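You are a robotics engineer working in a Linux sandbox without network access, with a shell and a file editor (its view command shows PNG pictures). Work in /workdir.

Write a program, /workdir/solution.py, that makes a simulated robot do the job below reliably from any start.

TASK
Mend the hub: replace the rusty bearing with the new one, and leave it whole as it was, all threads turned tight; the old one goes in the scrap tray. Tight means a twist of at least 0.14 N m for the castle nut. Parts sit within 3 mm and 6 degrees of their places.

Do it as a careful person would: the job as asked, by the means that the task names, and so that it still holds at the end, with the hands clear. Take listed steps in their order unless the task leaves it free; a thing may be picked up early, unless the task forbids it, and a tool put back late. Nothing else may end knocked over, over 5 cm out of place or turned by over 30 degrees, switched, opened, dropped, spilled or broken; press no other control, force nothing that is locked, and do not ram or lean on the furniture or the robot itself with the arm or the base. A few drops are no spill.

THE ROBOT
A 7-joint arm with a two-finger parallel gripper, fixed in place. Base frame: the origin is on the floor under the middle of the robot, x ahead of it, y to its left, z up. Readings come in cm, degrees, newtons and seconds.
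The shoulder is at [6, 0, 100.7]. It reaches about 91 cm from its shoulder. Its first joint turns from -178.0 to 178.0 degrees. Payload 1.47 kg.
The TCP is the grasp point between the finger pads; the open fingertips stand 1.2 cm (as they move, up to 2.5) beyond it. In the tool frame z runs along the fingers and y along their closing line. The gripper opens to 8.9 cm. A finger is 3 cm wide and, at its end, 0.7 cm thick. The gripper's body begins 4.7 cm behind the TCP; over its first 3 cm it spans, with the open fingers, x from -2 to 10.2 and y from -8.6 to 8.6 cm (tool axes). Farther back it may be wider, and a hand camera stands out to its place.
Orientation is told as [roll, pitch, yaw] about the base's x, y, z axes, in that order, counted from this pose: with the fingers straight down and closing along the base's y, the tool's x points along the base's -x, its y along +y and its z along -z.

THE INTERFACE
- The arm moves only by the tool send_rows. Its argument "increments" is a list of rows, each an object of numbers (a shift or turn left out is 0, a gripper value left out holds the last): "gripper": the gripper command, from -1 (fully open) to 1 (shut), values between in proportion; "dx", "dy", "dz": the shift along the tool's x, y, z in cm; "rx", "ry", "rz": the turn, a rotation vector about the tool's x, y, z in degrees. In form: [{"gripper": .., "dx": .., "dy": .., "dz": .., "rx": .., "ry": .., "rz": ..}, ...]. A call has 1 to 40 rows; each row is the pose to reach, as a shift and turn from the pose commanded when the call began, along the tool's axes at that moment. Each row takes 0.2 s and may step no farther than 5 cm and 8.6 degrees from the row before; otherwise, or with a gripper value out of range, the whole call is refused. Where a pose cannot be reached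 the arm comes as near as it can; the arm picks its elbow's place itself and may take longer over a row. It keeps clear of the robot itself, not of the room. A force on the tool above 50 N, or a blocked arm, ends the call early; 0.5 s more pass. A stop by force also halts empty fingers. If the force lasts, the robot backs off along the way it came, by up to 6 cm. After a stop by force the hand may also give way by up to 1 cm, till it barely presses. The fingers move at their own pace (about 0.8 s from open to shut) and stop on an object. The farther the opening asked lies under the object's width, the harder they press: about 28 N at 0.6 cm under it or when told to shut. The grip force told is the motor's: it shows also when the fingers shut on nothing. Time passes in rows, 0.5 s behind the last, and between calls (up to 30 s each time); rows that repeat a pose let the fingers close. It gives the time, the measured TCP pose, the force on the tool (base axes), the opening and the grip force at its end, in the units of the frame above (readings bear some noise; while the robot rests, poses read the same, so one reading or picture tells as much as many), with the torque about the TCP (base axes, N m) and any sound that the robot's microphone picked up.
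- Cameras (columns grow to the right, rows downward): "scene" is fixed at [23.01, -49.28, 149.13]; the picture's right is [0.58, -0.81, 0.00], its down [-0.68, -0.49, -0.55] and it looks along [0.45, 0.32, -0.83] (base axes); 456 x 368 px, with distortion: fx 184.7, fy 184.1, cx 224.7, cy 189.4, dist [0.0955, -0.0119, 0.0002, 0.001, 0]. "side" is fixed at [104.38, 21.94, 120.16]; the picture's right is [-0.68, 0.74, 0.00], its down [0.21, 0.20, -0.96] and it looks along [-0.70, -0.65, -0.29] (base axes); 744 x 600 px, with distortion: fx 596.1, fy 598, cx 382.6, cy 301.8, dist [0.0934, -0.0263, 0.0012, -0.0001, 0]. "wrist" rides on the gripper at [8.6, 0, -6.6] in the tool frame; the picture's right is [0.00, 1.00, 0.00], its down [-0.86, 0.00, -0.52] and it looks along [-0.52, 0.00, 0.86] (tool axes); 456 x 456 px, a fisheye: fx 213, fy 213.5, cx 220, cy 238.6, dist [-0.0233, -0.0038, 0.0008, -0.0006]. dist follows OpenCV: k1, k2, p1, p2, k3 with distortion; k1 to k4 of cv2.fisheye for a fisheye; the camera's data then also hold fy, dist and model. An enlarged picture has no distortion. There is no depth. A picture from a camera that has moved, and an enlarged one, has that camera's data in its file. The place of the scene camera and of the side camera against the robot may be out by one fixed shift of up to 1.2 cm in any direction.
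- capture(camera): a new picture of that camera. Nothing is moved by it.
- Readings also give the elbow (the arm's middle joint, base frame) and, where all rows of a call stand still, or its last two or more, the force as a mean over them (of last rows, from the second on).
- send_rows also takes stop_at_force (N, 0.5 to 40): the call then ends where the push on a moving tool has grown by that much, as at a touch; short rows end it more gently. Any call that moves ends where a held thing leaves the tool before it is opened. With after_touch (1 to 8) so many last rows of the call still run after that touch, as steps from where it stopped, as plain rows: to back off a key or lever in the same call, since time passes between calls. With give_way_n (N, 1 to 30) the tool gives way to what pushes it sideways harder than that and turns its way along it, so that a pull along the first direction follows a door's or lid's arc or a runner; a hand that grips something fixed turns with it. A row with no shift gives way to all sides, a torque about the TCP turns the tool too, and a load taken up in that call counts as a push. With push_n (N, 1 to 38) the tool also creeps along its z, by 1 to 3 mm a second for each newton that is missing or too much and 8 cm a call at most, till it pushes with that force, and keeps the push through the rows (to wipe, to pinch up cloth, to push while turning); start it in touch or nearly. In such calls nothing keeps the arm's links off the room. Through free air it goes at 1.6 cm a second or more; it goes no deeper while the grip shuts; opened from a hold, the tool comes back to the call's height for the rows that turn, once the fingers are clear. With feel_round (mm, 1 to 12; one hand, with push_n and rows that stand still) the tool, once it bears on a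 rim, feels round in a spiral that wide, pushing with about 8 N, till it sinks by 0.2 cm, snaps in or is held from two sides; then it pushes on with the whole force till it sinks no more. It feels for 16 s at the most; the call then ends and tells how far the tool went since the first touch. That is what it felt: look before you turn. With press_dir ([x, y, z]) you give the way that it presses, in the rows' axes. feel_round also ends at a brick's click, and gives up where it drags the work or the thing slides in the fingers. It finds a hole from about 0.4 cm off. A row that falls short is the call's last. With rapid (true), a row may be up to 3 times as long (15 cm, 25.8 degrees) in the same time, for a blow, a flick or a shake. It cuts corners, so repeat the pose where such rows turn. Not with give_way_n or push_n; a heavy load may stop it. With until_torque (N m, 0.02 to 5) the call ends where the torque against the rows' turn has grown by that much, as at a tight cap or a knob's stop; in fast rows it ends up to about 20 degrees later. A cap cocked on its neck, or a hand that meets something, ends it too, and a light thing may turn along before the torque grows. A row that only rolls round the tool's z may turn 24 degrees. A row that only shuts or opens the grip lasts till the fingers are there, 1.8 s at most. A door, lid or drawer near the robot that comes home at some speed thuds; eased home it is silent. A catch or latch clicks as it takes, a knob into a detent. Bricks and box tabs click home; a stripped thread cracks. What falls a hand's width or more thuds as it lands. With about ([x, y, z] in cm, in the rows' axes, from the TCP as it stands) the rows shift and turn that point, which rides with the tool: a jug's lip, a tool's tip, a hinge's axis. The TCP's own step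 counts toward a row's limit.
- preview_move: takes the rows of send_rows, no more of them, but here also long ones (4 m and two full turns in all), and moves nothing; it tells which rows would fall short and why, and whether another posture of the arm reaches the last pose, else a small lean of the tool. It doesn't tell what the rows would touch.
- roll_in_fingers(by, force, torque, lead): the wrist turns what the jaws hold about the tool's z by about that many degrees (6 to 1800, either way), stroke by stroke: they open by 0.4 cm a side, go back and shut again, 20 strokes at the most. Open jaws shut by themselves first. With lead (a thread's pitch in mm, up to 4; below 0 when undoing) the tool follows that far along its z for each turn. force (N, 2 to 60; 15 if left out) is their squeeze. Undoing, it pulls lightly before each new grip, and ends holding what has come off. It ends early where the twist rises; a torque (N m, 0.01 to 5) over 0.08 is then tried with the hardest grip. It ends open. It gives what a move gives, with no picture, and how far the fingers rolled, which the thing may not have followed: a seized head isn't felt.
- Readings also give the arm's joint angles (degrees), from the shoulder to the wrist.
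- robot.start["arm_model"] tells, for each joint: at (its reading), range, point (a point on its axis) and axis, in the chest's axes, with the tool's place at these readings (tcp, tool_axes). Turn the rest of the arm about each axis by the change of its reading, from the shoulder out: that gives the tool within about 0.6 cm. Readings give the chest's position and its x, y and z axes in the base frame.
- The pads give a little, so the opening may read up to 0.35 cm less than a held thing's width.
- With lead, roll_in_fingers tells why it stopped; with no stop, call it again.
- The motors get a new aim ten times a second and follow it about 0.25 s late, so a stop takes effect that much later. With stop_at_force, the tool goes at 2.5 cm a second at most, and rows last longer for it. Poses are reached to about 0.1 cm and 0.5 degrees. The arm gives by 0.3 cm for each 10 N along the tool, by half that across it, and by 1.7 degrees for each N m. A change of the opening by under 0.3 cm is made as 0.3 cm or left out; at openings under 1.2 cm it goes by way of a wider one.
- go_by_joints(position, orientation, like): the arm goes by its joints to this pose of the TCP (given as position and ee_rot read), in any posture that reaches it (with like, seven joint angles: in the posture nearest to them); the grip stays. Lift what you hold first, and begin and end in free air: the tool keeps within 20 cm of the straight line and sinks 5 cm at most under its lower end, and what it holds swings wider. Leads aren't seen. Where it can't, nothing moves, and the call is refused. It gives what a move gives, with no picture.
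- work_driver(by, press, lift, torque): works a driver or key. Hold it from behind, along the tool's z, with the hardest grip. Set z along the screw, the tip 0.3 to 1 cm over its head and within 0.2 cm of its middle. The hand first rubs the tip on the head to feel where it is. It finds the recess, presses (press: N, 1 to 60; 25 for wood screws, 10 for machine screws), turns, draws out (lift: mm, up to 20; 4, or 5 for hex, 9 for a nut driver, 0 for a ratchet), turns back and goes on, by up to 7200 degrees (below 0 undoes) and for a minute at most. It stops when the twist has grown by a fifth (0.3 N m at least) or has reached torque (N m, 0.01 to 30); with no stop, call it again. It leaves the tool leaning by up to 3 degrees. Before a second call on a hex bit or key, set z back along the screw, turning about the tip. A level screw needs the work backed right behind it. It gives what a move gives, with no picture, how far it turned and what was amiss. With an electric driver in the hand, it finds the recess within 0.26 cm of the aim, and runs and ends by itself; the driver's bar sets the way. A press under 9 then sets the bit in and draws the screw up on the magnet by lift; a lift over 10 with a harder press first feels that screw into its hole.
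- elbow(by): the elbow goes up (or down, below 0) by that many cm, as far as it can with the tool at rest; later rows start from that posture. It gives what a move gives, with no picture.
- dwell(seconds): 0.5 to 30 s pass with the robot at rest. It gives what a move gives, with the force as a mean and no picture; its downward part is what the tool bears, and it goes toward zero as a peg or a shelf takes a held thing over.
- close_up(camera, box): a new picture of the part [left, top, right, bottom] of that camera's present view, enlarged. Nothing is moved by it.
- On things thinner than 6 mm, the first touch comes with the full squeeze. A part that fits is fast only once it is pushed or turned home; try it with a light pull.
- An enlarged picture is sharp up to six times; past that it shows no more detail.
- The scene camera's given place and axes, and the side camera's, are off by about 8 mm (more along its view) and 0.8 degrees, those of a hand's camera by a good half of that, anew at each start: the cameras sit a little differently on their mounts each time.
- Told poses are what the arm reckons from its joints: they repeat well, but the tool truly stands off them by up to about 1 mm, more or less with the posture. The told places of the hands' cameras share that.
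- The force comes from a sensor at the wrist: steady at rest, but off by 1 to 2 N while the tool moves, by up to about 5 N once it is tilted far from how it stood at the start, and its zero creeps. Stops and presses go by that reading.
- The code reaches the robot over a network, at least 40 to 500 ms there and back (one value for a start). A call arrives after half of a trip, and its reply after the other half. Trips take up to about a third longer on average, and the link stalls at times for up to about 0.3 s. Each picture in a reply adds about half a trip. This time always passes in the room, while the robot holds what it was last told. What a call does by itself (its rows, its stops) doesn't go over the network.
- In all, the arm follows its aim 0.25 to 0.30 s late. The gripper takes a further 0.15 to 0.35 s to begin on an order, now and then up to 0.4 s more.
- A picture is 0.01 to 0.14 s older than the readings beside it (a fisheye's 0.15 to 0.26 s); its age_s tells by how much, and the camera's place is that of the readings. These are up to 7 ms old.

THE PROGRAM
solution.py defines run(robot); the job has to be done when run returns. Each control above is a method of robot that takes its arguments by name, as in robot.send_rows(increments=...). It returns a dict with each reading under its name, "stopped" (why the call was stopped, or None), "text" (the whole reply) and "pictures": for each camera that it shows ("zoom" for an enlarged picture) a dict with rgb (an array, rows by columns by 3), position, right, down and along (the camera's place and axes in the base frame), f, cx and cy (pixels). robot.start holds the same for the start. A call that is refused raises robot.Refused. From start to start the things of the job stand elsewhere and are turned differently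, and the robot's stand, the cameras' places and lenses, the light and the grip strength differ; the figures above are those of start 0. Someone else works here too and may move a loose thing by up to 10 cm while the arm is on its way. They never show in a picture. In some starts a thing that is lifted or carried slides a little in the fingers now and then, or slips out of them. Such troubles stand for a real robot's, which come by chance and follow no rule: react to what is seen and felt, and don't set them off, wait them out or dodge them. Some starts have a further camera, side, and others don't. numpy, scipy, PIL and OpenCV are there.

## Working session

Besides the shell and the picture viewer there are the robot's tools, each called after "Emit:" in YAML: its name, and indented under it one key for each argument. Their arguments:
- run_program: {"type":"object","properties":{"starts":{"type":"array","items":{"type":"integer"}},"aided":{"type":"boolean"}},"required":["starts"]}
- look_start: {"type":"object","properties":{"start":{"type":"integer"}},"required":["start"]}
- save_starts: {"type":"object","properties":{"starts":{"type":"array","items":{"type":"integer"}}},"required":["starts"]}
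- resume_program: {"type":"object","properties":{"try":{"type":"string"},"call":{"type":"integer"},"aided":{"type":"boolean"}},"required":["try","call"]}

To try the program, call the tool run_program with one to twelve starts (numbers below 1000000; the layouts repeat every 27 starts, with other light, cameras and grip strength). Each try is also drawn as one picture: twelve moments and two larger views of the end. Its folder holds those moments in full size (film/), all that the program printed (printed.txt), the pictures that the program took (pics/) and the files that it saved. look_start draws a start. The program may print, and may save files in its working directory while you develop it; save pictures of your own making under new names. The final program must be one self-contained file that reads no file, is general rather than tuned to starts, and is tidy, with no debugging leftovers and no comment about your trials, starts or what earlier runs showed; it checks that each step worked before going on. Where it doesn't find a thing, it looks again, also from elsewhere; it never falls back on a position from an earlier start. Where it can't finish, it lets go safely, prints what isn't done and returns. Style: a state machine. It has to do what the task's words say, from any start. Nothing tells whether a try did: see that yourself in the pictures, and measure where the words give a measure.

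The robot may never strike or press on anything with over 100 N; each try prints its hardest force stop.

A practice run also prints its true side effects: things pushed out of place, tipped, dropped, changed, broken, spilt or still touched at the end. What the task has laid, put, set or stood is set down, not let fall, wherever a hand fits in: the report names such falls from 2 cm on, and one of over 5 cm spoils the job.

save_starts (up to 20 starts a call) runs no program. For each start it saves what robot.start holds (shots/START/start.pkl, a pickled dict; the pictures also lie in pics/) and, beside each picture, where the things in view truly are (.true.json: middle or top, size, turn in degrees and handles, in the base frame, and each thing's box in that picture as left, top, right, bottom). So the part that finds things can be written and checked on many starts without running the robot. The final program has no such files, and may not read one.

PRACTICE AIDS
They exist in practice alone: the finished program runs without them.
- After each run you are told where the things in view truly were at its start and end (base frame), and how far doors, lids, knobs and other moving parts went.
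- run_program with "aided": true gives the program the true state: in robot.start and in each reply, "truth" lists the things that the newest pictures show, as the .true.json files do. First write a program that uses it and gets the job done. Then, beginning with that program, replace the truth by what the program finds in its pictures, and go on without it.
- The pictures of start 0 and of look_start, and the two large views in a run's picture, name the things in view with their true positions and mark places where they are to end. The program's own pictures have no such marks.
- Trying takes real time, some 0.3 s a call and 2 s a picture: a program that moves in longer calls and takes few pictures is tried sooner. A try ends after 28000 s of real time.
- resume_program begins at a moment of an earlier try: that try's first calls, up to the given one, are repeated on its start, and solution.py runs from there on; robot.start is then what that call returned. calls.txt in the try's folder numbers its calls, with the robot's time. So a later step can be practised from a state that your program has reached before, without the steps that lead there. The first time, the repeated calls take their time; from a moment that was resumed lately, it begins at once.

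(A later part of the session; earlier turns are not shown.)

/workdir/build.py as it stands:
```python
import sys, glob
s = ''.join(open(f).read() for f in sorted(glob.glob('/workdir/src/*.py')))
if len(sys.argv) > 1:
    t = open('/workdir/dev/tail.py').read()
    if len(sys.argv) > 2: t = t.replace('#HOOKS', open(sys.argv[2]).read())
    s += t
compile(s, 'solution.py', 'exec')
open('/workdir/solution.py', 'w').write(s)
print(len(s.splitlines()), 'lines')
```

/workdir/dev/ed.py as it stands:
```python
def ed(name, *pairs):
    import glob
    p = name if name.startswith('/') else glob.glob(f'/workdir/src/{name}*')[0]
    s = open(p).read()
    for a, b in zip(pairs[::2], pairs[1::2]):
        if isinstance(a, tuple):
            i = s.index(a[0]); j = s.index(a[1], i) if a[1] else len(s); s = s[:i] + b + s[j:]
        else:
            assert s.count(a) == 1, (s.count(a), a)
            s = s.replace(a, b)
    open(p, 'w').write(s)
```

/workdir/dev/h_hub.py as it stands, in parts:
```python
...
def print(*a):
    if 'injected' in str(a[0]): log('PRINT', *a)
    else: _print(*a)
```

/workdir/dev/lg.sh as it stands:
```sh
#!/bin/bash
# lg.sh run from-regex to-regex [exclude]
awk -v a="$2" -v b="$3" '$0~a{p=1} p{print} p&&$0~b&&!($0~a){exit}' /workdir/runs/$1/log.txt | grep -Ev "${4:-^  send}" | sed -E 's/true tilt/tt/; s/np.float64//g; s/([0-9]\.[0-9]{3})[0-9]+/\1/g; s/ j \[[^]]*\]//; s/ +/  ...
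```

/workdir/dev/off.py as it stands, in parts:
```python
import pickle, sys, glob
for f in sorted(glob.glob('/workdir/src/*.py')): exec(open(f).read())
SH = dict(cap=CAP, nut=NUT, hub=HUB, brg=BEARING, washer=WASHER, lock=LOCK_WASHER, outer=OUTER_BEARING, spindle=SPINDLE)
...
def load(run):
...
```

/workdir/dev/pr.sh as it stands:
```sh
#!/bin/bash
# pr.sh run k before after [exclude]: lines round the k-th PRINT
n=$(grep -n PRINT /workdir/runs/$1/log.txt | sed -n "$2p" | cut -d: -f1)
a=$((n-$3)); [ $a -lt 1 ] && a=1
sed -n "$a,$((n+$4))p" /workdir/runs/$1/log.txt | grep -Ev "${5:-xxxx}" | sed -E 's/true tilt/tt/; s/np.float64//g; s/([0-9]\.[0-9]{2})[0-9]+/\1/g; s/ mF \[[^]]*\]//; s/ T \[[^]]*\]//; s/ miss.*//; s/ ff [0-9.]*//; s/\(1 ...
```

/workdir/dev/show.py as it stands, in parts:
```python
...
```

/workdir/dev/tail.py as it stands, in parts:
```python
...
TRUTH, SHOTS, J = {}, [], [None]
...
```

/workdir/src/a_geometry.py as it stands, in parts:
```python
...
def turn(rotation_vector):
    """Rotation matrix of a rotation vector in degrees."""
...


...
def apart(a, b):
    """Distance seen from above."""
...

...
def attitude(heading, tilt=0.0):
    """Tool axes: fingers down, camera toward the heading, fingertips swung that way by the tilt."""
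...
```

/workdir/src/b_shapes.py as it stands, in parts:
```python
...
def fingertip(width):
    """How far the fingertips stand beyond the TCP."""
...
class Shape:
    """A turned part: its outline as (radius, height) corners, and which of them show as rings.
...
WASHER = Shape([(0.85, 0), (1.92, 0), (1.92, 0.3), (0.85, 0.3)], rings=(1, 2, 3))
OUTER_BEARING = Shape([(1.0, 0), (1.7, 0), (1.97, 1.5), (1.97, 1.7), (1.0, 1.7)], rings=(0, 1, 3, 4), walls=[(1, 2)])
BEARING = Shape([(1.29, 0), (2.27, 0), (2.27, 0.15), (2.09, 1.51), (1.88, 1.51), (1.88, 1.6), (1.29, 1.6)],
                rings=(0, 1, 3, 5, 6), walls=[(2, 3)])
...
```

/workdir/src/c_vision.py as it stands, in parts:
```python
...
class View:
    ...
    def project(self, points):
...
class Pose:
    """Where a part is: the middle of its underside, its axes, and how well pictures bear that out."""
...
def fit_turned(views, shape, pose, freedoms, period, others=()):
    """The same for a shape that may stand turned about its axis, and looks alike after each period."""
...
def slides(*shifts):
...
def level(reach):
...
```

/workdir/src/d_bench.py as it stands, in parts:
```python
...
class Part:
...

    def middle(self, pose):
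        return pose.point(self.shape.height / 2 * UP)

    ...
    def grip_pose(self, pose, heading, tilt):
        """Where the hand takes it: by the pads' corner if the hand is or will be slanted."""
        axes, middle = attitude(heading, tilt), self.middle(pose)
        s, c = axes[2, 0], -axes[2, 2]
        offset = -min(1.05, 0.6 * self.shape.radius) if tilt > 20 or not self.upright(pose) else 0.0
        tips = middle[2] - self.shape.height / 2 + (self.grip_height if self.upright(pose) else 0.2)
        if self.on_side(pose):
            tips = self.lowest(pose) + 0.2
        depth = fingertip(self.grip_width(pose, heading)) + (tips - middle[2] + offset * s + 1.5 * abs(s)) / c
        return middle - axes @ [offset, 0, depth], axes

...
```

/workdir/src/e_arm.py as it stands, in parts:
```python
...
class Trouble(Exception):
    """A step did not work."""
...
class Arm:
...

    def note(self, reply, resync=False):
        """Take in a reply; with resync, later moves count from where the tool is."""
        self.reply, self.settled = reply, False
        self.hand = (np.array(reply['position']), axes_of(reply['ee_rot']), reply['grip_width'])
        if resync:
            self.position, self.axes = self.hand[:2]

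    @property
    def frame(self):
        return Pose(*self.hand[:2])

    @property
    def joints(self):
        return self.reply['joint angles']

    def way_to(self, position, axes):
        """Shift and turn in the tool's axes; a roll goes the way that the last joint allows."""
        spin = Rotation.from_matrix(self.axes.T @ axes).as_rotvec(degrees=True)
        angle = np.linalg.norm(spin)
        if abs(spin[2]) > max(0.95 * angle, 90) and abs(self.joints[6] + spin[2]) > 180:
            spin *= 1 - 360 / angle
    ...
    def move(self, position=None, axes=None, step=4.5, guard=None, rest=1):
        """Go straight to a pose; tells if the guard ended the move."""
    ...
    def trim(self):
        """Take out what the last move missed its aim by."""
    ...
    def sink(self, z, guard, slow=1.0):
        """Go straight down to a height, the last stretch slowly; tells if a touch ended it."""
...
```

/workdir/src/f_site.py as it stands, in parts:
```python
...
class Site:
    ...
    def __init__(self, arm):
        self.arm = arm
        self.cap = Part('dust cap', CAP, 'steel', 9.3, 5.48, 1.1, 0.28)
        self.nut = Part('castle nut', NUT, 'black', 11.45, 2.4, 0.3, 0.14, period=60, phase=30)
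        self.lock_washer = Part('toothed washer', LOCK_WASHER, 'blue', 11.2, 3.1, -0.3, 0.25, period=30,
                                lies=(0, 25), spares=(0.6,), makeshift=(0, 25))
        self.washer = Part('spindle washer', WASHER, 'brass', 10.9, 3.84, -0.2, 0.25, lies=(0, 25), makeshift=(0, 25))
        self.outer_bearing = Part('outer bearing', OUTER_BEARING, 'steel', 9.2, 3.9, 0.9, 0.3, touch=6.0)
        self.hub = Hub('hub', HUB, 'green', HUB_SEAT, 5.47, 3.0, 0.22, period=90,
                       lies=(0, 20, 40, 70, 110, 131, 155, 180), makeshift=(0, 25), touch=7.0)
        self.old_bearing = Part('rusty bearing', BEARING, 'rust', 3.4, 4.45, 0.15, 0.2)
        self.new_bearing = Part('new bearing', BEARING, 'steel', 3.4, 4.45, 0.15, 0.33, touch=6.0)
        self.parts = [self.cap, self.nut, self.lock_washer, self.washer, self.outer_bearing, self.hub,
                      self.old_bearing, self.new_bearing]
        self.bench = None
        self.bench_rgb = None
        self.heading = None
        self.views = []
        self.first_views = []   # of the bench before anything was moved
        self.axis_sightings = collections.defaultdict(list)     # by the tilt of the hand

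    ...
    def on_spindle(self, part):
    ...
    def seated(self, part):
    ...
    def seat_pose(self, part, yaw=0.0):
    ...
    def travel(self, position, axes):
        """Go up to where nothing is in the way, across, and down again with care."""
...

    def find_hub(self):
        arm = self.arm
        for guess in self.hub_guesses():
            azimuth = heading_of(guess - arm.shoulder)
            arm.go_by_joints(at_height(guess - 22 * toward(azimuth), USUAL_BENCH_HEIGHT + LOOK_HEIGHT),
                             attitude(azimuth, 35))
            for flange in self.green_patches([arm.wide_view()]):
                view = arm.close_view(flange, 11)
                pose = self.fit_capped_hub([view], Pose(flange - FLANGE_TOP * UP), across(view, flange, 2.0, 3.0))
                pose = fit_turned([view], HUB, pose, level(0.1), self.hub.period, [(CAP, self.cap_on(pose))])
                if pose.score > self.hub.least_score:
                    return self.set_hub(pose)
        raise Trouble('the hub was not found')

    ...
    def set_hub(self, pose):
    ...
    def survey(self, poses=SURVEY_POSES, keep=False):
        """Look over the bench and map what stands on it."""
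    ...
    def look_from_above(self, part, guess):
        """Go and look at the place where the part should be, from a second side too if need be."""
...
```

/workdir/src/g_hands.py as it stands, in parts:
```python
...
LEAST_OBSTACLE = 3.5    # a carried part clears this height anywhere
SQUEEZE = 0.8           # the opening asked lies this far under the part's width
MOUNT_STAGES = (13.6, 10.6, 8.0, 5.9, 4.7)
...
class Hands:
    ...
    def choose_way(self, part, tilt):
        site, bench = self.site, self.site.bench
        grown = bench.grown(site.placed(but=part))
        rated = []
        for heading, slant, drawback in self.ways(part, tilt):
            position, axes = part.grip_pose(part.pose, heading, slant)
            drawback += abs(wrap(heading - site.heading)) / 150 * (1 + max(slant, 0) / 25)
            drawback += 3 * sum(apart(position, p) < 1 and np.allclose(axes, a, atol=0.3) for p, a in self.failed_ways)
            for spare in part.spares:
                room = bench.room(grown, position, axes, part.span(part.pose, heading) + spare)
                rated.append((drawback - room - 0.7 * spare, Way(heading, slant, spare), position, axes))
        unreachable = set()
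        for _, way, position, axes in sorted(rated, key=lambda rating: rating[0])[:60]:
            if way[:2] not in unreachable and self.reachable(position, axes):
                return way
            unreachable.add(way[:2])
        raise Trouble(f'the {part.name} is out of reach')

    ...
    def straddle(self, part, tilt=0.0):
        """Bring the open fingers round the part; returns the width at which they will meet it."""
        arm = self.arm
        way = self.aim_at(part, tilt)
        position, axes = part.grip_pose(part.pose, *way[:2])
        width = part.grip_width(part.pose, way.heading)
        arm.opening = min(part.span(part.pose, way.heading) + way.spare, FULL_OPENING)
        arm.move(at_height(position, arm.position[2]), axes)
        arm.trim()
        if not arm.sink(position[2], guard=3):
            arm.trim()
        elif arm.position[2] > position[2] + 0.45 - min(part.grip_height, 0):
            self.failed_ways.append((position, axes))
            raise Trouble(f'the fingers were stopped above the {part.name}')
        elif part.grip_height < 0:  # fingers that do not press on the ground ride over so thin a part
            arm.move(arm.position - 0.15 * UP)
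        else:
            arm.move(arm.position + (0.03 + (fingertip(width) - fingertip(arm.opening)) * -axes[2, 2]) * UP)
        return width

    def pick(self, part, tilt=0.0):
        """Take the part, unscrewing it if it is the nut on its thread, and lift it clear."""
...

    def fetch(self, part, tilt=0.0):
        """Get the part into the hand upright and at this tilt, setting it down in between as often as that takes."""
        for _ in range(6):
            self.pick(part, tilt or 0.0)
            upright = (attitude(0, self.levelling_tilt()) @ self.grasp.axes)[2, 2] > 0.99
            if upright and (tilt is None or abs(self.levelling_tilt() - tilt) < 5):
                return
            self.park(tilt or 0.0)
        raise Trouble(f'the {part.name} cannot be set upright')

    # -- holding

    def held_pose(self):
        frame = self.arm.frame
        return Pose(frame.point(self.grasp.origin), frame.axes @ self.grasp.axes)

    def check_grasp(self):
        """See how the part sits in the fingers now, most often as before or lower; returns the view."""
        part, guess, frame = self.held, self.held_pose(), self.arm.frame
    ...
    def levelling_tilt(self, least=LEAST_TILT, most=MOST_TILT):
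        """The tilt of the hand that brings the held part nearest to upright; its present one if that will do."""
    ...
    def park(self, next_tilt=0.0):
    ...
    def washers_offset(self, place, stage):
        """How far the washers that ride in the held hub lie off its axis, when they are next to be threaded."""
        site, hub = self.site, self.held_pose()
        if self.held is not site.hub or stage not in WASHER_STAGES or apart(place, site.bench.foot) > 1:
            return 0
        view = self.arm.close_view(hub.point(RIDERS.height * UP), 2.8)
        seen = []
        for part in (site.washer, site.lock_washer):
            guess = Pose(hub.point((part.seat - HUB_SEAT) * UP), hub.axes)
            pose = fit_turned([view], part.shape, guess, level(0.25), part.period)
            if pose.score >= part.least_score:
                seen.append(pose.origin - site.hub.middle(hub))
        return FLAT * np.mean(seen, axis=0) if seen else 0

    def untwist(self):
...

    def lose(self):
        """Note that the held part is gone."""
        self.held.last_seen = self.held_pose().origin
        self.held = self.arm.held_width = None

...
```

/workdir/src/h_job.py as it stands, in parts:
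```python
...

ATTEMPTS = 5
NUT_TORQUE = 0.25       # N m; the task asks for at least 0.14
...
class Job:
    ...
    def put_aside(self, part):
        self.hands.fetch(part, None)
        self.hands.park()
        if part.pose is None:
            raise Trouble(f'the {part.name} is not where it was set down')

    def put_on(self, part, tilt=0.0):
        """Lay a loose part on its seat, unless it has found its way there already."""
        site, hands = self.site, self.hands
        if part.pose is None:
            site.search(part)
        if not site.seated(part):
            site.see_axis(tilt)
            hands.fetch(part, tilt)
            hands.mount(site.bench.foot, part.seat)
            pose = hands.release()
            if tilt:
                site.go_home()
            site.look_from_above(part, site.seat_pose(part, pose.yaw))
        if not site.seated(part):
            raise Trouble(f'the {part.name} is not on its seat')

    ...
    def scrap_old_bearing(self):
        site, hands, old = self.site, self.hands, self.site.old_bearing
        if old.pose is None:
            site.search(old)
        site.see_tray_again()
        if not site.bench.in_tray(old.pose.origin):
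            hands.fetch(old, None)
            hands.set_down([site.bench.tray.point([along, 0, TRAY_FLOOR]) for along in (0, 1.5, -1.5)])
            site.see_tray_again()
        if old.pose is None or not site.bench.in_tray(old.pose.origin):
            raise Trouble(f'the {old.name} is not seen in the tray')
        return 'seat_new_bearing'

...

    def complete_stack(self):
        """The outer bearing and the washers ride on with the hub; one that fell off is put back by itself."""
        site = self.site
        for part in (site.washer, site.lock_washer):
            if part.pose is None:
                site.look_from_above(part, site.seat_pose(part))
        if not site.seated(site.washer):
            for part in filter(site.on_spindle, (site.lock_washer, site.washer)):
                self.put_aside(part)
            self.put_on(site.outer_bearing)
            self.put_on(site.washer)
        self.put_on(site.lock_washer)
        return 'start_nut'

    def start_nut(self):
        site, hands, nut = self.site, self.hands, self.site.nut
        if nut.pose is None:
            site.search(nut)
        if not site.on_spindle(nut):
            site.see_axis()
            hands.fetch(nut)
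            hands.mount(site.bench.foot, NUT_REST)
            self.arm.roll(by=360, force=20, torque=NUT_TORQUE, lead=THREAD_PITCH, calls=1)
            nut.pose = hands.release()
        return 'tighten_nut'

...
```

```bash
cd /workdir; cat > solution.py <<'E'
import numpy as np
from scipy.spatial.transform import Rotation as R
CASES = [(t, x, press, ph) for t, x, press, ph in ((8, 1.2, .25, 0), (8, 1.2, .25, 15), (12, 1.2, .25, 0), (12, 1.2, .25, 15), (12, 1.45, .25, 0), (12, 1.0, .25, 15), (12, 1.2, .45, 0), (12, 1.2, .45, 15), (12, 1.2, .1, 0), (18, 1.3, .25, 0), (18, 1.3, .25, 15), (-12, 1.2, .25, 0), (-12, 1.2, .25, 15), (25, 1.4, .25, 0), (0, 0, .25, 15), (0, 1.2, .25, 0))]
def run(robot):
    g = lambda o: 1 - 2 * o / 8.9
    ax = lambda r: R.from_euler('xyz', r['ee_rot'], degrees=True).as_matrix() @ np.diag([-1., 1, -1])
    f = lambda r: '%.2f F%.1f w%.2f ff%.0f%s' % (r['position'][2], r['wrist_force'][2], r['grip_width'], r['finger_force'], ' LEFT' if 'left the' in r['text'] else '')
    last = [robot.start]
    def send(rows, **k):
        last[0] = robot.send_rows(increments=rows, **k); return last[0]
    A0 = ax(robot.start); h0 = np.degrees(np.arctan2(A0[1, 0], A0[0, 0]))
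    def go(p, A, o, n=4, **k):
        B = ax(last[0]); d = B.T @ (p - last[0]['position']); w = R.from_matrix(B.T @ A).as_rotvec(degrees=True)
        return send([dict(gripper=g(o), **dict(zip('dx dy dz rx ry rz'.split(), map(float, np.r_[d, w] * min(i / n, 1))))) for i in range(1, n + 2)], **k)
    send([dict(gripper=g(4), dz=-0.7)] * 3)
    for ry, x, press, ph in CASES:
        t = next(t for t in robot.capture(camera='wrist')['truth'] if 'lock' in t['name'])
        P0 = np.array([*t['centre'][:2], 74.0]); yaw = t['yaw'] * (1 if t['tilt'] < 90 else 1)
        dh = (yaw + ph - h0 + 15) % 30 - 15
        A = R.from_rotvec([0, 0, dh], degrees=True).as_matrix() @ A0 @ R.from_rotvec([0, ry, 0], degrees=True).as_matrix()
        x = x if A[2, 0] < 0 else -x
        low = min((A @ [s * 1.5, 0, 2.42])[2] for s in (-1, 1))
        p = P0 - A @ [x, 0, 2.42]; p[2] = 74 - low
        go(p + [0, 0, 1], A, 4, 8)
        e = go(p + [0, 0, 1], A, 4, 1)
        a = go(p - [0, 0, 0.6], A, 4, 12, stop_at_force=3)
        a = go(np.array(a['position']) - [0, 0, press], A, 4, 1)
        b = send([dict(gripper=g(2.6))] * 3)
        c = go(np.array(b['position']) + [0, 0, 1.0], A, 2.6, 3)
        print(ry, x, press, ph, '|', f(a), '|', f(b), '|', 'HELD' if c['finger_force'] > 6 else '-')
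        go(p - [0, 0, 0.6], A, 2.6, 14, stop_at_force=3)
        send([dict(gripper=g(4))] * 2)
        go(p + [0, 0, 1], A, 4, 2)
E
```

```text
(no output)
```

Emit:
resume_program:
  try: "040_start14"
  call: 678
  aided: true

```text
start 14: the program ran to its end; ended at 1694 s after 161 calls; force stops 0; side effects: none; picture: runs/046_start14/film.png
truly, at the start (base frame, cm): new bearing middle [56.6, -21.2, 74.8], turned 90.0 degrees; flanged hub body middle [69.3, -26.9, 80.6], turned -135.0 degrees; dust cap middle [69.3, -26.9, 85.5], turned -135.0 degrees; scrap top [47.7, -42.9, 74.4], turned -140.0 degrees; finned cylinder middle [43.8, -15.6, 77.3], turned -45.0 degrees; scrap tray middle [47.7, -42.9, 75.5], turned -140.0 degrees
truly, at the end (base frame, cm): flanged hub body middle [69.3, -26.8, 80.6], turned -45.0 degrees; outer bearing middle [69.3, -26.9, 84.0], turned -83.0 degrees; spindle washer middle [69.2, -26.8, 85.0], turned -155.0 degrees; toothed lock washer middle [56.9, -34.5, 74.1], turned -65.0 degrees; castle nut middle [48.9, -28.4, 74.8], turned 45.0 degrees; dust cap middle [62.8, -6.8, 76.2], turned -135.0 degrees; rusty bearing middle [47.9, -43.0, 75.2], turned -135.0 degrees; scrap top [47.7, -42.9, 74.4], turned -140.0 degrees; scrap tray middle [47.7, -42.9, 75.5], turned -140.0 degrees; finned cylinder middle [43.8, -15.6, 77.3], turned -45.0 degrees; leaflet middle [86.4, -48.9, 87.3], turned -144.0 degrees; copper head gasket middle [70.7, 5.7, 74.1], turned -125.0 degrees
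8 -1.2 0.25 0 | 76.56 F3.2 w3.96 ff0 | 76.67 F4.3 w3.02 ff18 | HELD
8 -1.2 0.25 15 | 76.58 F3.0 w4.03 ff0 | 76.84 F7.6 w2.27 ff2 | -
12 -1.2 0.25 0 | 76.63 F3.5 w4.03 ff0 | 76.70 F4.1 w3.02 ff17 | HELD
12 -1.2 0.25 15 | 76.65 F5.5 w4.03 ff0 | 76.73 F5.6 w3.02 ff19 | -
12 -1.45 0.25 0 | 76.63 F3.3 w4.03 ff0 | 76.73 F4.9 w3.02 ff17 | -
12 -1.0 0.25 15 | 76.63 F4.2 w4.00 ff0 | 76.77 F6.3 w2.99 ff17 | -
12 -1.2 0.45 0 | 76.63 F7.8 w4.00 ff0 | 76.73 F7.1 w3.02 ff17 | HELD
12 -1.2 0.45 15 | 76.62 F5.8 w4.07 ff0 | 76.71 F7.5 w3.10 ff15 | -
12 -1.2 0.1 0 | 76.65 F2.1 w4.03 ff1 | 76.74 F4.6 w3.02 ff16 | -
18 -1.3 0.25 0 | 76.71 F4.3 w4.00 ff1 | 76.81 F4.9 w3.02 ff16 | HELD
18 -1.3 0.25 15 | 76.73 F3.4 w4.03 ff0 | 76.81 F5.2 w3.02 ff18 | -
-12 1.2 0.25 0 | 76.61 F3.7 w3.96 ff0 | 76.69 F5.1 w3.02 ff16 | -
-12 1.2 0.25 15 | 76.62 F5.0 w4.03 ff0 | 76.87 F7.6 w2.23 ff2 | -
25 -1.4 0.25 0 | 76.79 F3.0 w3.96 ff0 | 76.87 F4.4 w3.02 ff16 | HELD
0 0 0.25 15 | 76.38 F3.8 w4.00 ff0 | 76.64 F7.0 w2.63 ff0 | -
0 -1.2 0.25 0 | 76.37 F3.8 w4.03 ff0 | 76.64 F8.4 w2.63 ff1 | -
```

```bash
cd /workdir; python - <<'E'
import re
s = open('solution.py').read()
s = re.sub(r'CASES = .*', 'CASES = [(t, x, p, 0, w) for t, x, p, w in ((12,1.2,.35,2.3),(12,1.05,.35,2.6),(16,1.2,.35,2.3),(16,1.2,.35,2.6),(16,1.05,.35,2.3),(21,1.05,.35,2.3),(21,1.25,.35,2.3),(21,1.25,.35,2.6),(8,1.05,.35,2.3),(8,1.05,.35,2.6),(16,1.25,.5,2.3),(16,1.25,.5,2.6),(16,1.25,.5,2.8))]', s)
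s = s.replace('ry, x, press, ph in CASES', 'ry, x, press, ph, w in CASES').replace('g(2.6)', 'g(w)').replace('[0, 0, 1.0], A, 2.6, 3)', '[0, 0, 1.0], A, w, 3); c = go(np.array(c["position"]) + [3, 0, 0], A, w, 2); c = go(np.array(c["position"]) - [3, 0, 0], A, w, 2)').replace('A, 2.6, 14', 'A, w, 14').replace('press, ph, \'|\'', 'press, w, \'|\'')
open('solution.py', 'w').write(s)
E
```

```text
(no output)
```

Emit:
resume_program:
  try: "040_start14"
  call: 678
  aided: true

```text
start 14: the program ran to its end; ended at 1677 s after 157 calls; force stops 0; side effects: none; picture: runs/047_start14/film.png
truly, at the start (base frame, cm): new bearing middle [56.6, -21.2, 74.8], turned 90.0 degrees; flanged hub body middle [69.3, -26.9, 80.6], turned -135.0 degrees; dust cap middle [69.3, -26.9, 85.5], turned -135.0 degrees; scrap top [47.7, -42.9, 74.4], turned -140.0 degrees; finned cylinder middle [43.8, -15.6, 77.3], turned -45.0 degrees; scrap tray middle [47.7, -42.9, 75.5], turned -140.0 degrees
truly, at the end (base frame, cm): flanged hub body middle [69.2, -26.7, 80.6], turned -50.0 degrees; outer bearing middle [69.3, -26.8, 84.0], turned -96.0 degrees; spindle washer middle [69.3, -26.8, 85.0], turned -168.0 degrees; toothed lock washer middle [61.6, -33.2, 74.1], turned -98.0 degrees; castle nut middle [48.9, -28.4, 74.8], turned 45.0 degrees; dust cap middle [62.8, -6.8, 76.2], turned -135.0 degrees; rusty bearing middle [47.9, -43.0, 75.2], turned -135.0 degrees; scrap top [47.7, -42.9, 74.4], turned -140.0 degrees; scrap tray middle [47.7, -42.9, 75.5], turned -140.0 degrees; finned cylinder middle [43.8, -15.6, 77.3], turned -45.0 degrees; leaflet middle [86.4, -48.9, 87.3], turned -144.0 degrees; copper head gasket middle [70.7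, 5.7, 74.1], turned -125.0 degrees
12 -1.2 0.35 2.3 | 76.62 F5.1 w3.96 ff0 | 76.74 F5.8 w3.02 ff17 | HELD
12 -1.05 0.35 2.6 | 76.64 F5.3 w4.03 ff0 | 76.72 F5.9 w3.02 ff14 | HELD
16 -1.2 0.35 2.3 | 76.70 F5.0 w4.03 ff0 | 76.79 F6.6 w3.02 ff18 | -
16 -1.2 0.35 2.6 | 76.70 F4.6 w3.96 ff0 | 76.78 F5.9 w3.02 ff18 | HELD
16 -1.05 0.35 2.3 | 76.68 F4.9 w4.03 ff0 | 76.78 F8.1 w3.02 ff15 | -
21 -1.05 0.35 2.3 | 76.77 F4.8 w3.96 ff0 | 76.84 F6.0 w3.02 ff16 | -
21 -1.25 0.35 2.3 | 76.76 F4.9 w3.96 ff0 | 77.04 F1.3 w2.27 ff0 LEFT | -
21 -1.25 0.35 2.6 | 76.75 F5.6 w4.00 ff0 | 76.84 F6.8 w3.10 ff17 | -
8 -1.05 0.35 2.3 | 76.58 F5.0 w3.96 ff0 | 76.85 F8.0 w2.30 ff1 | -
8 -1.05 0.35 2.6 | 76.57 F4.1 w3.96 ff0 | 76.85 F0.6 w2.56 ff0 LEFT | -
16 -1.25 0.5 2.3 | 76.70 F7.1 w3.96 ff1 | 76.82 F7.6 w3.10 ff17 | -
16 -1.25 0.5 2.6 | 77.07 F0.2 w3.96 ff0 | 77.12 F0.3 w2.56 ff0 | -
16 -1.25 0.5 2.8 | 76.71 F7.5 w3.96 ff0 | 76.80 F7.1 w3.02 ff18 | -
```

Emit:
resume_program:
  try: "040_start0"
  call: 600
  aided: true

```text
start 0: the program crashed; ended at 1144 s after 26 calls; force stops 0; side effects: none; picture: runs/048_start0/film.png
truly, at the start (base frame, cm): new bearing middle [46.5, -39.4, 74.8], turned -29.0 degrees; flanged hub body middle [62.2, -41.0, 80.6], turned -135.0 degrees; dust cap middle [62.2, -41.0, 85.5], turned -135.0 degrees; scrap top [49.9, -55.8, 74.4], turned -151.0 degrees; copper head gasket middle [63.7, -8.4, 74.1], turned -125.0 degrees
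truly, at the end (base frame, cm): 
12 -1.2 0.35 2.3 | 76.70 F7.1 w3.99 ff1 | 76.80 F9.5 w3.04 ff23 | HELD
12 -1.05 0.35 2.6 | 76.69 F7.3 w4.03 ff0 | 76.80 F9.1 w3.04 ff16 | -
Traceback (most recent call last):
  File "solution.py", line 17, in run
    t = next(t for t in robot.capture(camera='wrist')['truth'] if 'lock' in t['name'])
StopIteration
```

```bash
cd /workdir; W=150 dev/lg.sh 040_start21 "STATE put_hub_on" "PRINT" "^  send|check_grasp|fit examine|preview" | head -42
```

```text
STATE put_hub_on t 780.5
 > see_axis 0.0 t 780.5
 fit see_axis spindle s 0.521 [63.1 15.01 74.04] moved [-0.05 0.01 0. ] tilt 0 yaw 0 #67
 foot [63.1 14.99 74.04] heading -0.153 mount [-0.11 -0.12 -0.69 -0.01 -0.12 -0.35]
 > pick hub 0.0 t 786.1
 > straddle hub 0.0 t 786.1
 > choose_way hub 0.0 t 786.1
 < choose_way Way(heading=(-0.036), tilt=0.0, spare=1.6)
 fit best hub s 0.429 [62.15 30.59 74.04] moved [-0. 0. 0.] tilt 0 yaw -90 err [0.15 0.09 0.09] tt 0 yaw 180.0 #68
 > lift t 804.3
 > mount [63.1 14.99 74.04] 3.4 t 807.2
 > descend [63.1 14.99 77.44] -0.332 [5] (-12.0, 58.0) t 807.2
 fit fit_turned washer s 0.414 [63.23 15.2 89.61] moved [0.09 0.21 0. ] tilt 0 yaw -90 err [-0.16 0. -0.04] tt 0 yaw 178.0 #73
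 fit best lock s 0.200 [63.26 15.23 89.91] moved [0.12 0.24 0. ] tilt 0 yaw -104 err [-0.24 0.03 -0.09] tt 0 yaw 177.0 #73
 fit fit_turned washer s 0.406 [63.04 15.02 87.5 ] moved [0.07 0.24 0. ] tilt 1 yaw -90 err [-0.25 0.02 -0.05] tt 1 yaw 178.0 #75
 fit best lock s 0.190 [63.07 14.98 87.8 ] moved [0.09 0.2 0. ] tilt 1 yaw -103 err [-0.23 -0.02 -0.1 ] tt 1 yaw 177.0 #75
 < descend 0.025
 > release t 863.6
 > look_from_above hub Pose[63.1 14.99 77.44] t 867.8
 fit best hub s 0.433 [63.14 15.01 77.32] moved [ 0.04 0.02 -0.13] tilt 0 yaw -91 err [ 0.14 0.11 -0.03] tt 0 yaw 180.0 #78
STATE complete_stack t 874.5
 > look_from_above spindle washer Pose[63.1 14.99 84.94] t 874.5
 fit look spindle s 0.321 [63.09 15.13 74.04] moved [-0.01 0.14 0. ] tilt 0 yaw 0 #79
 fit fit_turned washer s 0.232 [63.12 15.13 84.42] moved [ 0.03 -0.01 -0.53] tilt 0 yaw 0 err [ 0.02 0.13 -2.03] tt 30 yaw 179.0 #79
 fit look spindle s 0.266 [63.05 14.98 74.04] moved [-0.04 -0.01 0. ] tilt 0 yaw 0 #80
 fit fit_turned washer s 0.212 [62.96 14.96 84.84] moved [-0.09 -0.02 -0.1 ] tilt 0 yaw 0 err [-0.14 -0.04 -1.61] tt 30 yaw 179.0 #80
 > look_from_above toothed washer Pose[63.1 14.99 85.24] t 886.5
 fit look spindle s 0.318 [63.08 15.1 74.04] moved [-0.01 0.11 0. ] tilt 0 yaw 0 #81
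 fit best lock s 0.165 [63.2 15.08 85.83] moved [ 0.12 -0.02 0.58] tilt 0 yaw 0 err [-0.1 0.08 -0.77] tt 30 yaw 180.0 #81
 fit look spindle s 0.255 [63.09 14.94 74.04] moved [-0. -0.05 0. ] tilt 0 yaw 0 #82
 fit best lock s 0.183 [63.25 14.97 85.96] moved [0.16 0.03 0.71] tilt 0 yaw 0 err [-0.05 -0.03 -0.64] tt 30 yaw 180.0 #82
 > search outer bearing t 904.4
 > look_from_above outer bearing Pose[63.1 14.99 83.54] t 904.4
 fit look spindle s 0.323 [63.1 15.15 74.04] moved [-0. 0.15 0. ] tilt 0 yaw 0 #83
 fit fit_turned outer s 0.241 [63.12 15.14 83.14] moved [ 0.03 -0. -0.4 ] tilt 0 yaw 0 err [ 0.12 0.14 -0.01] tt 0 yaw 177.0 #83
 fit look spindle s 0.262 [63.09 14.91 74.04] moved [-0. -0.08 0. ] tilt 0 yaw 0 #84
 fit fit_turned outer s 0.304 [63.14 14.92 83.14] moved [ 0.04 0.01 -0.41] tilt 0 yaw 0 err [ 0.14 -0.08 -0.01] tt 0 yaw 177.0 #84
 > search spindle washer t 922.3
 > look_from_above spindle washer Pose[63.1 14.99 85.24] t 922.3
 fit look spindle s 0.336 [63.07 15.08 74.04] moved [-0.03 0.08 0. ] tilt 0 yaw 0 #85
 fit fit_turned washer s 0.219 [63.29 15.04 84.61] moved [ 0.22 -0.04 -0.63] tilt 0 yaw 0 err [ 0.19 0.04 -1.84] tt 30 yaw 179.0 #85
 fit look spindle s 0.241 [63.07 14.93 74.04] moved [-0.03 -0.06 0. ] tilt 0 yaw 0 #86
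```

```bash
cd /workdir; python dev/show.py 040_start21 73 75 77 79 80; cp pics/s.png pics/s1.png; n=$(grep -n "part slipped" runs/040_start0/log.txt | head -1 | cut -d: -f1); sed -n "$((n-22)),$((n+8))p" runs/040_start0/log.txt | grep -v check_grasp | sed -E 's/ j \[[^]]*\]//; s/ T \[[^]]*\]//; s/ mF \[[^]]*\]//; s/ miss.*//' | cut -c1-150
```

```text
  send 8 3 t: 1267.3 p [40.89,-16.61,76.49] r [0.2,0.3,109.5] F [-0.4,0.1,0.8] w 3.73 ff 0.1 stopped in row 6: TOUCH 
  send 2  t: 1268.4 p [40.9,-16.62,76.48] r [0.1,0.2,109.5] F [-0.8,0.5,2.7] w 3.73 ff 0.1 
  send 3  t: 1270.3 p [41.0,-16.62,76.54] r [0.2,0.1,109.4] F [-1.5,0.6,5.9] w 3.07 ff 26.7 
 > lift t 1270.3
  send 6  t: 1272.3 p [40.93,-16.62,81.64] r [0.2,0.2,109.4] F [-0.1,0.0,0.1] w 3.07 ff 27.0 
 > mount [ 62.26 -40.99  74.1 ] 11.2 t 1273.6
 > descend [ 62.26 -40.99  85.3 ] -44.931355756294444 [1] (-12.0, 58.0) t 1273.6
  send 30  t: 1280.9 p [59.15,-37.52,90.72] r [0.0,-0.2,131.3] F [0.1,0.1,0.1] w 3.07 ff 27.1 
  send 5  t: 1282.6 p [62.34,-41.11,90.96] r [-0.3,-0.1,135.0] F [0.0,0.1,0.5] w 3.07 ff 27.1 
  send 7 3.0 t: 1284.8 p [62.34,-41.06,90.08] r [-0.3,-0.2,135.0] F [-0.2,-0.2,0.5] w 3.07 ff 27.1 
  send 2  t: 1287.6 p [62.34,-41.06,90.1] r [-0.3,-0.1,135.0] F [0.1,-0.3,0.4] w 3.07 ff 27.0 
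  send 4  t: 1289.1 p [62.37,-41.06,90.29] r [0.2,-0.2,135.0] F [0.1,-0.2,0.4] w 3.07 ff 26.7 
  send 4  t: 1290.6 p [62.25,-41.12,90.29] r [0.2,-0.2,135.0] F [0.0,-0.1,0.3] w 3.07 ff 26.4 
  send 4  t: 1291.7 p [62.37,-41.03,90.26] r [-0.2,0.3,135.5] F [0.0,0.2,0.7] w 2.01 ff 0.1 stopped in row 4: the held thing left the tool; the comman
PRINT Trouble with putting the outer bearing and the washers back: the part slipped out of the fingers
STATE recover the part slipped out of the fingers t 1291.7
 > let_go t 1291.7
  send 3  t: 1293.3 p [62.37,-41.02,90.27] r [-0.2,0.3,135.5] F [0.1,0.2,0.7] w 3.2 ff 0.2 
  send 3  t: 1294.6 p [62.34,-41.05,92.08] r [-0.2,0.3,135.5] F [-0.3,0.1,0.5] w 3.2 ff 0.0 
 > go_home t 1294.6
  send 2  t: 1295.7 p [62.35,-41.04,92.08] r [-0.2,0.3,135.5] F [-0.3,0.1,0.3] w 3.2 ff 0.1 
  send 12  t: 1298.8 p [44.54,-23.33,108.09] r [-0.2,0.3,135.5] F [0.0,-0.1,0.4] w 3.2 ff 0.1 
  go_b 0  t: 1300.2 p [44.58,-23.34,108.04] r [-0.1,19.9,134.9] F [-0.3,-0.1,0.4] w 3.2 ff 0.1  
```

View /workdir/pics/s1.png

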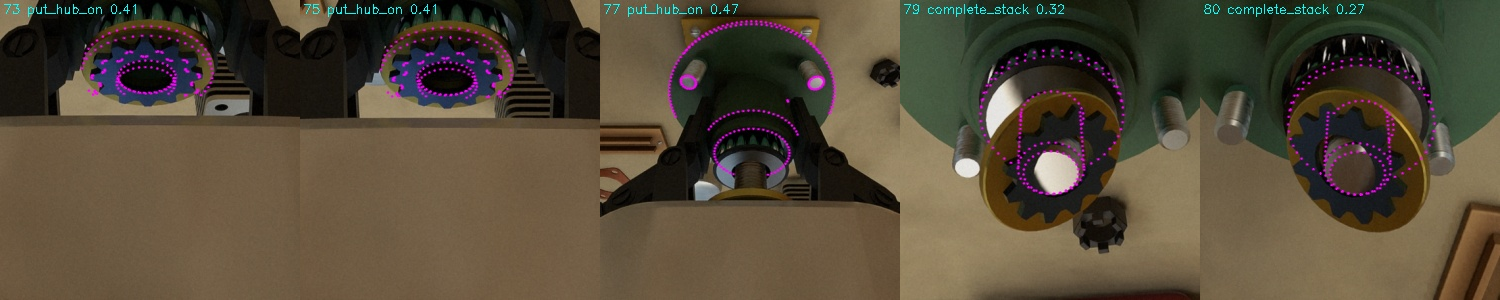

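```bash
cd /workdir; grep -E " 87[0-9]\.| 86[0-9]\." runs/040_start21/calls.txt | tail -5; W=150 dev/pr.sh 040_start3 5 70 0 "^  send|fit examine|check_grasp|go_b|preview" | tail -32
```

```text
451 875.2 s preview_move
452 876.3 s send_rows
453 877.6 s dwell
454 877.7 s close_up
455 878.0 s preview_move
 < examine True
 > choose_way outer bearing 0.0 t 2305.0
 < choose_way Way(heading=(209.90), tilt=-12.0, spare=1.6)
 fit fit_turned outer s 0.21 [ 50.31 -34.76 75.75] moved [-0.01 0.06 0. ] tilt 178 yaw -173 err [-0.12 -0.06 0.11] tt 0 yaw 119.0 #220
 > search outer bearing t 2323.1
 > examine outer bearing [ 50.09 -34.74 74.11] t 2323.1
 fit best outer s 0.51 [ 50.29 -34.83 73.94] moved [ 0.21 -0.09 -0.17] tilt 0 yaw -0 err [-0.11 -0.13 -0.01] tt 0 yaw 119.0 #221
 fit best outer s 0.30 [ 49.79 -35.24 74.09] moved [-0.04 -0.25 -0.75] tilt 25 yaw 40 err [-0.33 -0.31 0.06] tt 0 yaw 119.0 #221
 fit best outer s 0.21 [ 49.35 -35.12 75.5 ] moved [-0.08 -0.15 -0.01] tilt 55 yaw 22 err [-0.4 -0.16 1.19] tt 0 yaw 119.0 #221
 fit best outer s 0.16 [ 50.05 -34.75 75.93] moved [ 0.76 -0.3 -0.16] tilt 90 yaw -20 err [ 0.45 -0.33 1.13] tt 0 yaw 119.0 #221
 fit best outer s 0.22 [ 50.74 -34.49 76.82] moved [ 0.09 -0.22 0.16] tilt 120 yaw 34 err [-0.26 -0.2 1.6 ] tt 0 yaw 119.0 #221
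 fit best outer s 0.37 [ 50.34 -34.86 75.75] moved [-0. 0.13 -0.74] tilt 155 yaw -42 err [-0.33 0.08 0.18] tt 0 yaw 119.0 #221
 fit best outer s 0.52 [ 50.3 -34.82 75.72] moved [ 0.22 -0.09 -0.09] tilt 180 yaw -175 err [-0.1 -0.12 0.07] tt 0 yaw 119.0 #221
 fit best outer s 0.55 [ 50.32 -34.82 75.71] moved [0. 0. 0.] tilt 178 yaw -173 err [-0.12 -0.12 0.06] tt 0 yaw 119.0 #221
 < examine True
 > choose_way outer bearing 0.0 t 2337.2
 < choose_way Way(heading=(209.90), tilt=-12.0, spare=1.6)
 fit fit_turned outer s 0.21 [ 50.48 -34.67 75.71] moved [0.17 0.14 0. ] tilt 178 yaw -173 err [0.05 0.03 0.06] tt 0 yaw 119.0 #223
 > search outer bearing t 2355.4
 > examine outer bearing [ 50.09 -34.74 74.11] t 2355.4
 fit best outer s 0.49 [ 50.26 -34.83 73.9 ] moved [ 0.17 -0.1 -0.21] tilt 0 yaw 6 err [-0.14 -0.13 -0.05] tt 0 yaw 119.0 #224
 fit best outer s 0.30 [ 49.79 -34.36 74.16] moved [-0.04 0.12 -0.67] tilt 25 yaw -46 err [-0.36 0.08 0.13] tt 0 yaw 119.0 #224
 fit best outer s 0.21 [ 49.33 -35.12 75.48] moved [-0.1 -0.14 -0.03] tilt 55 yaw 21 err [-0.42 -0.17 1.17] tt 0 yaw 119.0 #224
 fit best outer s 0.16 [ 51.71 -34.99 75.53] moved [ 0.78 -0.25 -0.55] tilt 90 yaw 177 err [ 0.46 -0.24 0.73] tt 0 yaw 119.0 #224
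 fit best outer s 0.22 [ 50.8 -34.47 76.95] moved [ 0.15 -0.2 0.28] tilt 120 yaw 35 err [-0.21 -0.19 1.73] tt 0 yaw 119.0 #224
 fit best outer s 0.37 [ 50.33 -34.89 75.76] moved [-0.01 0.11 -0.73] tilt 155 yaw -41 err [-0.34 0.05 0.19] tt 0 yaw 119.0 #224
 fit best outer s 0.51 [ 50.29 -34.84 75.72] moved [ 0.2 -0.1 -0.09] tilt 180 yaw -173 err [-0.11 -0.14 0.07] tt 0 yaw 119.0 #224
 fit best outer s 0.52 [ 50.3 -34.83 75.71] moved [ 0. -0. 0.] tilt 177 yaw -167 err [-0.14 -0.13 0.06] tt 0 yaw 119.0 #224
 < examine True
 > choose_way outer bearing 0.0 t 2369.5
 < choose_way Way(heading=(209.90), tilt=-12.0, spare=1.6)
PRINT Trouble with putting the outer bearing and the washers back: the outer bearing does not stay where it is seen
```

```bash
cd /workdir; cat > dev/t15.py <<'E'
exec(open('/workdir/dev/off.py').read())
ims = []
for run, idx in (('040_start3', (220, 221, 222)), ('035_start0', (129, 130, 132, 152, 154))):
    d = load(run)
    for i in idx:
        v = d['view'](i); im = v.rgb[:, :, ::-1]; h = im.shape[0]
        t = d['views'][i]['truth']['outer bearing']; print(i, t)
        c = v.project(np.array(t['centre'], float)); r = np.linalg.norm(v.project(np.array(t['centre']) + 2.9 * v.axes[0]) - c)
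        M = np.array([[r / 160, 0, c[0] - r], [0, r / 160, c[1] - r]])
        ims.append(cv2.warpAffine(im, M, (320, 320), flags=cv2.WARP_INVERSE_MAP | cv2.INTER_CUBIC))
cv2.imwrite('/workdir/pics/s.png', np.vstack([np.hstack(ims[:4]), np.hstack(ims[4:])]))
E
python dev/t15.py
```

```text
220 {'name': 'outer bearing', 'centre': [50.4, -34.7, 74.8], 'size': [4.0, 4.0, 1.7], 'yaw': 119.0, 'tilt': 0, 'foot_top_z': [74.0, 75.7]}
221 {'name': 'outer bearing', 'centre': [50.4, -34.7, 74.8], 'size': [4.0, 4.0, 1.7], 'yaw': 119.0, 'tilt': 0, 'foot_top_z': [74.0, 75.7]}
222 {'name': 'outer bearing', 'centre': [50.4, -34.7, 74.8], 'size': [4.0, 4.0, 1.7], 'yaw': 119.0, 'tilt': 0, 'foot_top_z': [74.0, 75.7]}
129 {'name': 'outer bearing', 'centre': [56.7, -25.2, 74.8], 'size': [4.0, 4.0, 1.7], 'yaw': 114.0, 'tilt': 180, 'foot_top_z': [74.0, 75.7]}
130 {'name': 'outer bearing', 'centre': [56.7, -25.2, 74.8], 'size': [4.0, 4.0, 1.7], 'yaw': 114.0, 'tilt': 180, 'foot_top_z': [74.0, 75.7]}
132 {'name': 'outer bearing', 'centre': [56.7, -25.2, 74.8], 'size': [4.0, 4.0, 1.7], 'yaw': 114.0, 'tilt': 180, 'foot_top_z': [74.0, 75.7]}
152 {'name': 'outer bearing', 'centre': [48.5, -42.2, 75.9], 'size': [4.0, 4.0, 1.7], 'yaw': 142.0, 'tilt': 83, 'foot_top_z': [73.0, 78.7]}
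154 {'name': 'outer bearing', 'centre': [48.5, -42.2, 75.9], 'size': [4.0, 4.0, 1.7], 'yaw': 142.0, 'tilt': 83, 'foot_top_z': [73.0, 78.7]}
```

View /workdir/pics/s.png

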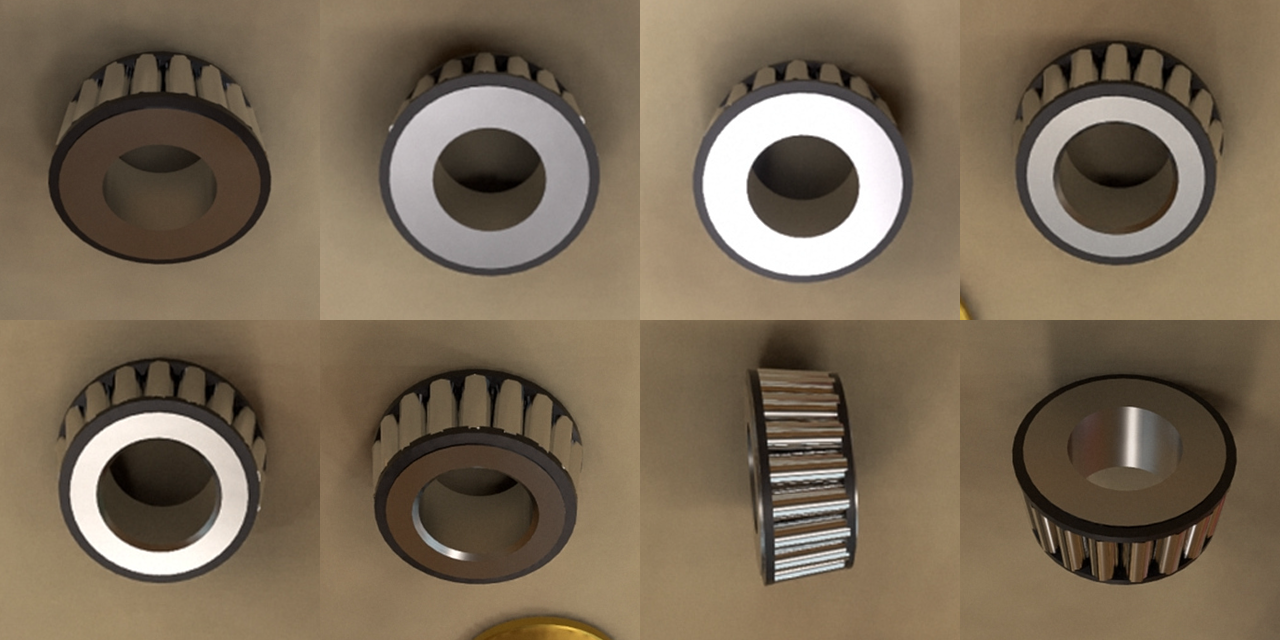

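```bash
cd /workdir; cat > dev/t16.py <<'E'
exec(open('/workdir/dev/off.py').read())
D = {r: load(r) for r in ('040_start3', '035_start0')}
cases = [('040_start3', (221, 222), 0), ('040_start3', (220,), 0), ('035_start0', (129, 130), 180), ('035_start0', (132,), 180), ('035_start0', (158, 159), 0)]
C = []
for run, idx, tilt in cases:
    d = D[run]; C.append(([d['view'](i) for i in idx], np.array(d['views'][idx[0]]['truth']['outer bearing']['centre'], float), tilt))
def shape(p):
    b0, f0, c0, c1, f1, b1, h0, h1 = p
    return Shape([(b0, 0), (f0, 0), (f0, h0), (c0, h0), (c1, 1.5), (c1, h1), (f1, h1), (f1, 1.7), (b1, 1.7), (b1, 0.1)], rings=(0, 1, 3, 5, 7, 8), walls=[(3, 4)])
def score(sh, flip=False):
    out = []
    for views, c, tilt in C:
        t = 180 - tilt if flip else tilt
        ax = turn([0, t, 0]); pose = Pose(c - 0.85 * ax[:, 2], ax)
        out.append(fit(views, sh, pose, level(0.3) + slides(0.25 * UP), rounds=3).score)
    return np.array(out)
p = np.array([1.1, 1.6, 1.82, 1.99, 1.82, 1.0, 0.09, 1.65]); best = score(shape(p)).mean()
for step in (0.04, 0.02):
    for i in range(8):
        for s in (step, -step):
            while True:
                q = p.copy(); q[i] += s
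                if q[6] < 0.02 or q[7] > 1.68: break
                sc = score(shape(q)).mean()
                if sc > best: p, best = q, sc
                else: break
print(p, score(shape(p)), score(shape(p), True), score(OUTER_BEARING), score(OUTER_BEARING, True))
E
python dev/t16.py
```

```text
[1.1  1.56 1.78 1.95 1.76 1.   0.09 1.65] [0.69 0.54 0.72 0.57 0.71] [0.33 0.26 0.33 0.33 0.34] [0.51 0.4  0.41 0.36 0.52] [0.52 0.36 0.19 0.19 0.49]
```

```bash
cd /workdir; cat > /tmp/e.py <<'E'
from ed import ed
ed('b_', ("OUTER_BEARING = Shape(", "BEARING = Shape([(1.29"), """OUTER_BEARING = Shape([(1.1, 0), (1.56, 0), (1.56, 0.09), (1.78, 0.09), (1.96, 1.5), (1.96, 1.65), (1.76, 1.65),
                       (1.76, 1.7), (1.0, 1.7), (1.0, 0.1)], rings=(0, 1, 3, 5, 7, 8), walls=[(3, 4)])
""")
ed('d_', """        offset = -min(1.05, 0.6 * self.shape.radius) if tilt > 20 or not self.upright(pose) else 0.0
""", """        corner = 1.2 if self.thin else min(1.05, 0.6 * self.shape.radius)
        offset = -corner if tilt > 0 or not self.upright(pose) else 0.0
""", """    def middle(self, pose):
""", """    @property
    def thin(self):
        return self.grip_height < 0

    def middle(self, pose):
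""")
ed('f_', "lies=(0, 25), spares=(0.6,), makeshift=(0, 25))", "lies=(0, 25), spares=(0.7,), makeshift=(0,))")
ed('g_', """        elif part.grip_height < 0:  # fingers that do not press on the ground ride over so thin a part
            arm.move(arm.position - 0.15 * UP)
""", """        elif part.thin:     # fingers that do not press on the ground ride over it
            arm.move(arm.position - 0.35 * UP)
""", """            drawback += 3 * sum(apart(position, p) < 1 and np.allclose(axes, a, atol=0.3) for p, a in self.failed_ways)
""", """            drawback += sum(2 * np.allclose(axes, a, atol=0.3) + np.allclose(axes[2], a[2], atol=0.1)
                            for p, a in self.failed_ways if apart(position, p) < 2)
""", ("    def fetch(self", "    # -- holding"), '''    def fetch(self, part, tilt=0.0, leeway=5):
        """Get the part into the hand upright and at this tilt, setting it down in between as often as that takes."""
        for _ in range(6):
            self.pick(part, tilt)
            upright = (attitude(0, self.levelling_tilt()) @ self.grasp.axes)[2, 2] > 0.99
            if upright and abs(self.levelling_tilt() - tilt) < leeway:
                return
            self.park(tilt)
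        raise Trouble(f'the {part.name} cannot be set upright')

''', "pose = fit_turned([view], part.shape, guess, level(0.25), part.period)", "pose = fit_turned([view], part.shape, guess, level(0.45), part.period)",
"        return FLAT * np.mean(seen, axis=0) if seen else 0\n", "        return np.clip(FLAT * np.mean(seen, axis=0), -0.25, 0.25) if seen else 0\n",
"    def lose(self):", '''    def tamp(self):
        """Run the fingertips down beside the thread: that levels a washer which hangs askew on it."""
        arm, site = self.arm, self.site
        arm.opening = 2.2
        for turned in (0, 60):
            site.travel(site.bench.foot + TRAVEL_HEIGHT * UP, attitude(site.heading + turned))
            arm.trim()
            arm.sink(site.bench.z + site.nut.seat + 0.2 + fingertip(arm.opening), guard=8, slow=2.5)

    def lose(self):''',
"SQUEEZE = 0.8 ", "PINCH_TILT = 12.0       # the pads' corners get a better hold of the thinnest washer than their ends\nANY_TILT = 90\nSQUEEZE = 0.8 ")
ed('h_', "        self.hands.fetch(part, None)\n", "        self.hands.fetch(part, leeway=ANY_TILT)\n",
"hands.fetch(old, None)", "hands.fetch(old, leeway=ANY_TILT)",
"    def put_on(self, part, tilt=0.0):", "    def put_on(self, part, tilt=0.0, leeway=5):",
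"            hands.fetch(part, tilt)\n", "            hands.fetch(part, tilt, leeway)\n",
"            if tilt:\n", "            if tilt == FOOT_TILT:\n",
("    def complete_stack", "    def start_nut"), '''    def complete_stack(self):
        """The outer bearing and the washers ride on with the hub; one that fell off is put back by itself."""
        site = self.site
        if not self.see_washers():
            self.hands.tamp()
            self.see_washers()
        if not site.seated(site.washer):
            for part in filter(site.on_spindle, (site.lock_washer, site.washer)):
                self.put_aside(part)
            self.put_on(site.outer_bearing, leeway=ANY_TILT)
            self.put_on(site.washer, leeway=ANY_TILT)
        self.put_on(site.lock_washer, PINCH_TILT, ANY_TILT)
        return 'start_nut'

''', "    def find_hub(self):", '''    def see_washers(self):
        """Look for the washers on the spindle; tells if both are seated."""
        site, washers = self.site, (self.site.washer, self.site.lock_washer)
        for part in washers:
            if part.pose is None or site.on_spindle(part):
                site.look_from_above(part, site.seat_pose(part))
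        return all(map(site.seated, washers))

    def find_hub(self):''', "ATTEMPTS = 5", "ATTEMPTS = 8")
E
cd dev; PYTHONPATH=. python /tmp/e.py; cd ..; cat > dev/h_tamp.py <<'E'
class Job(Job):
    def run(self):
        site, arm = self.site, self.arm
        arm.mount_error = np.array([-0.11, -0.12, -0.69, -0.01, -0.12, -0.35])
        site.set_hub(Pose([63.1, 14.99, 77.44], turn(-0.15 * UP)))
        site.cap.pose = None
        site.survey()
        self.hands.tamp()
        print(self.see_washers(), {k: (v['centre'], v['tilt']) for k, v in TRUTH.items() if 'washer' in k})
E
python build.py dev dev/h_tamp.py
```

```text
1870 lines
```

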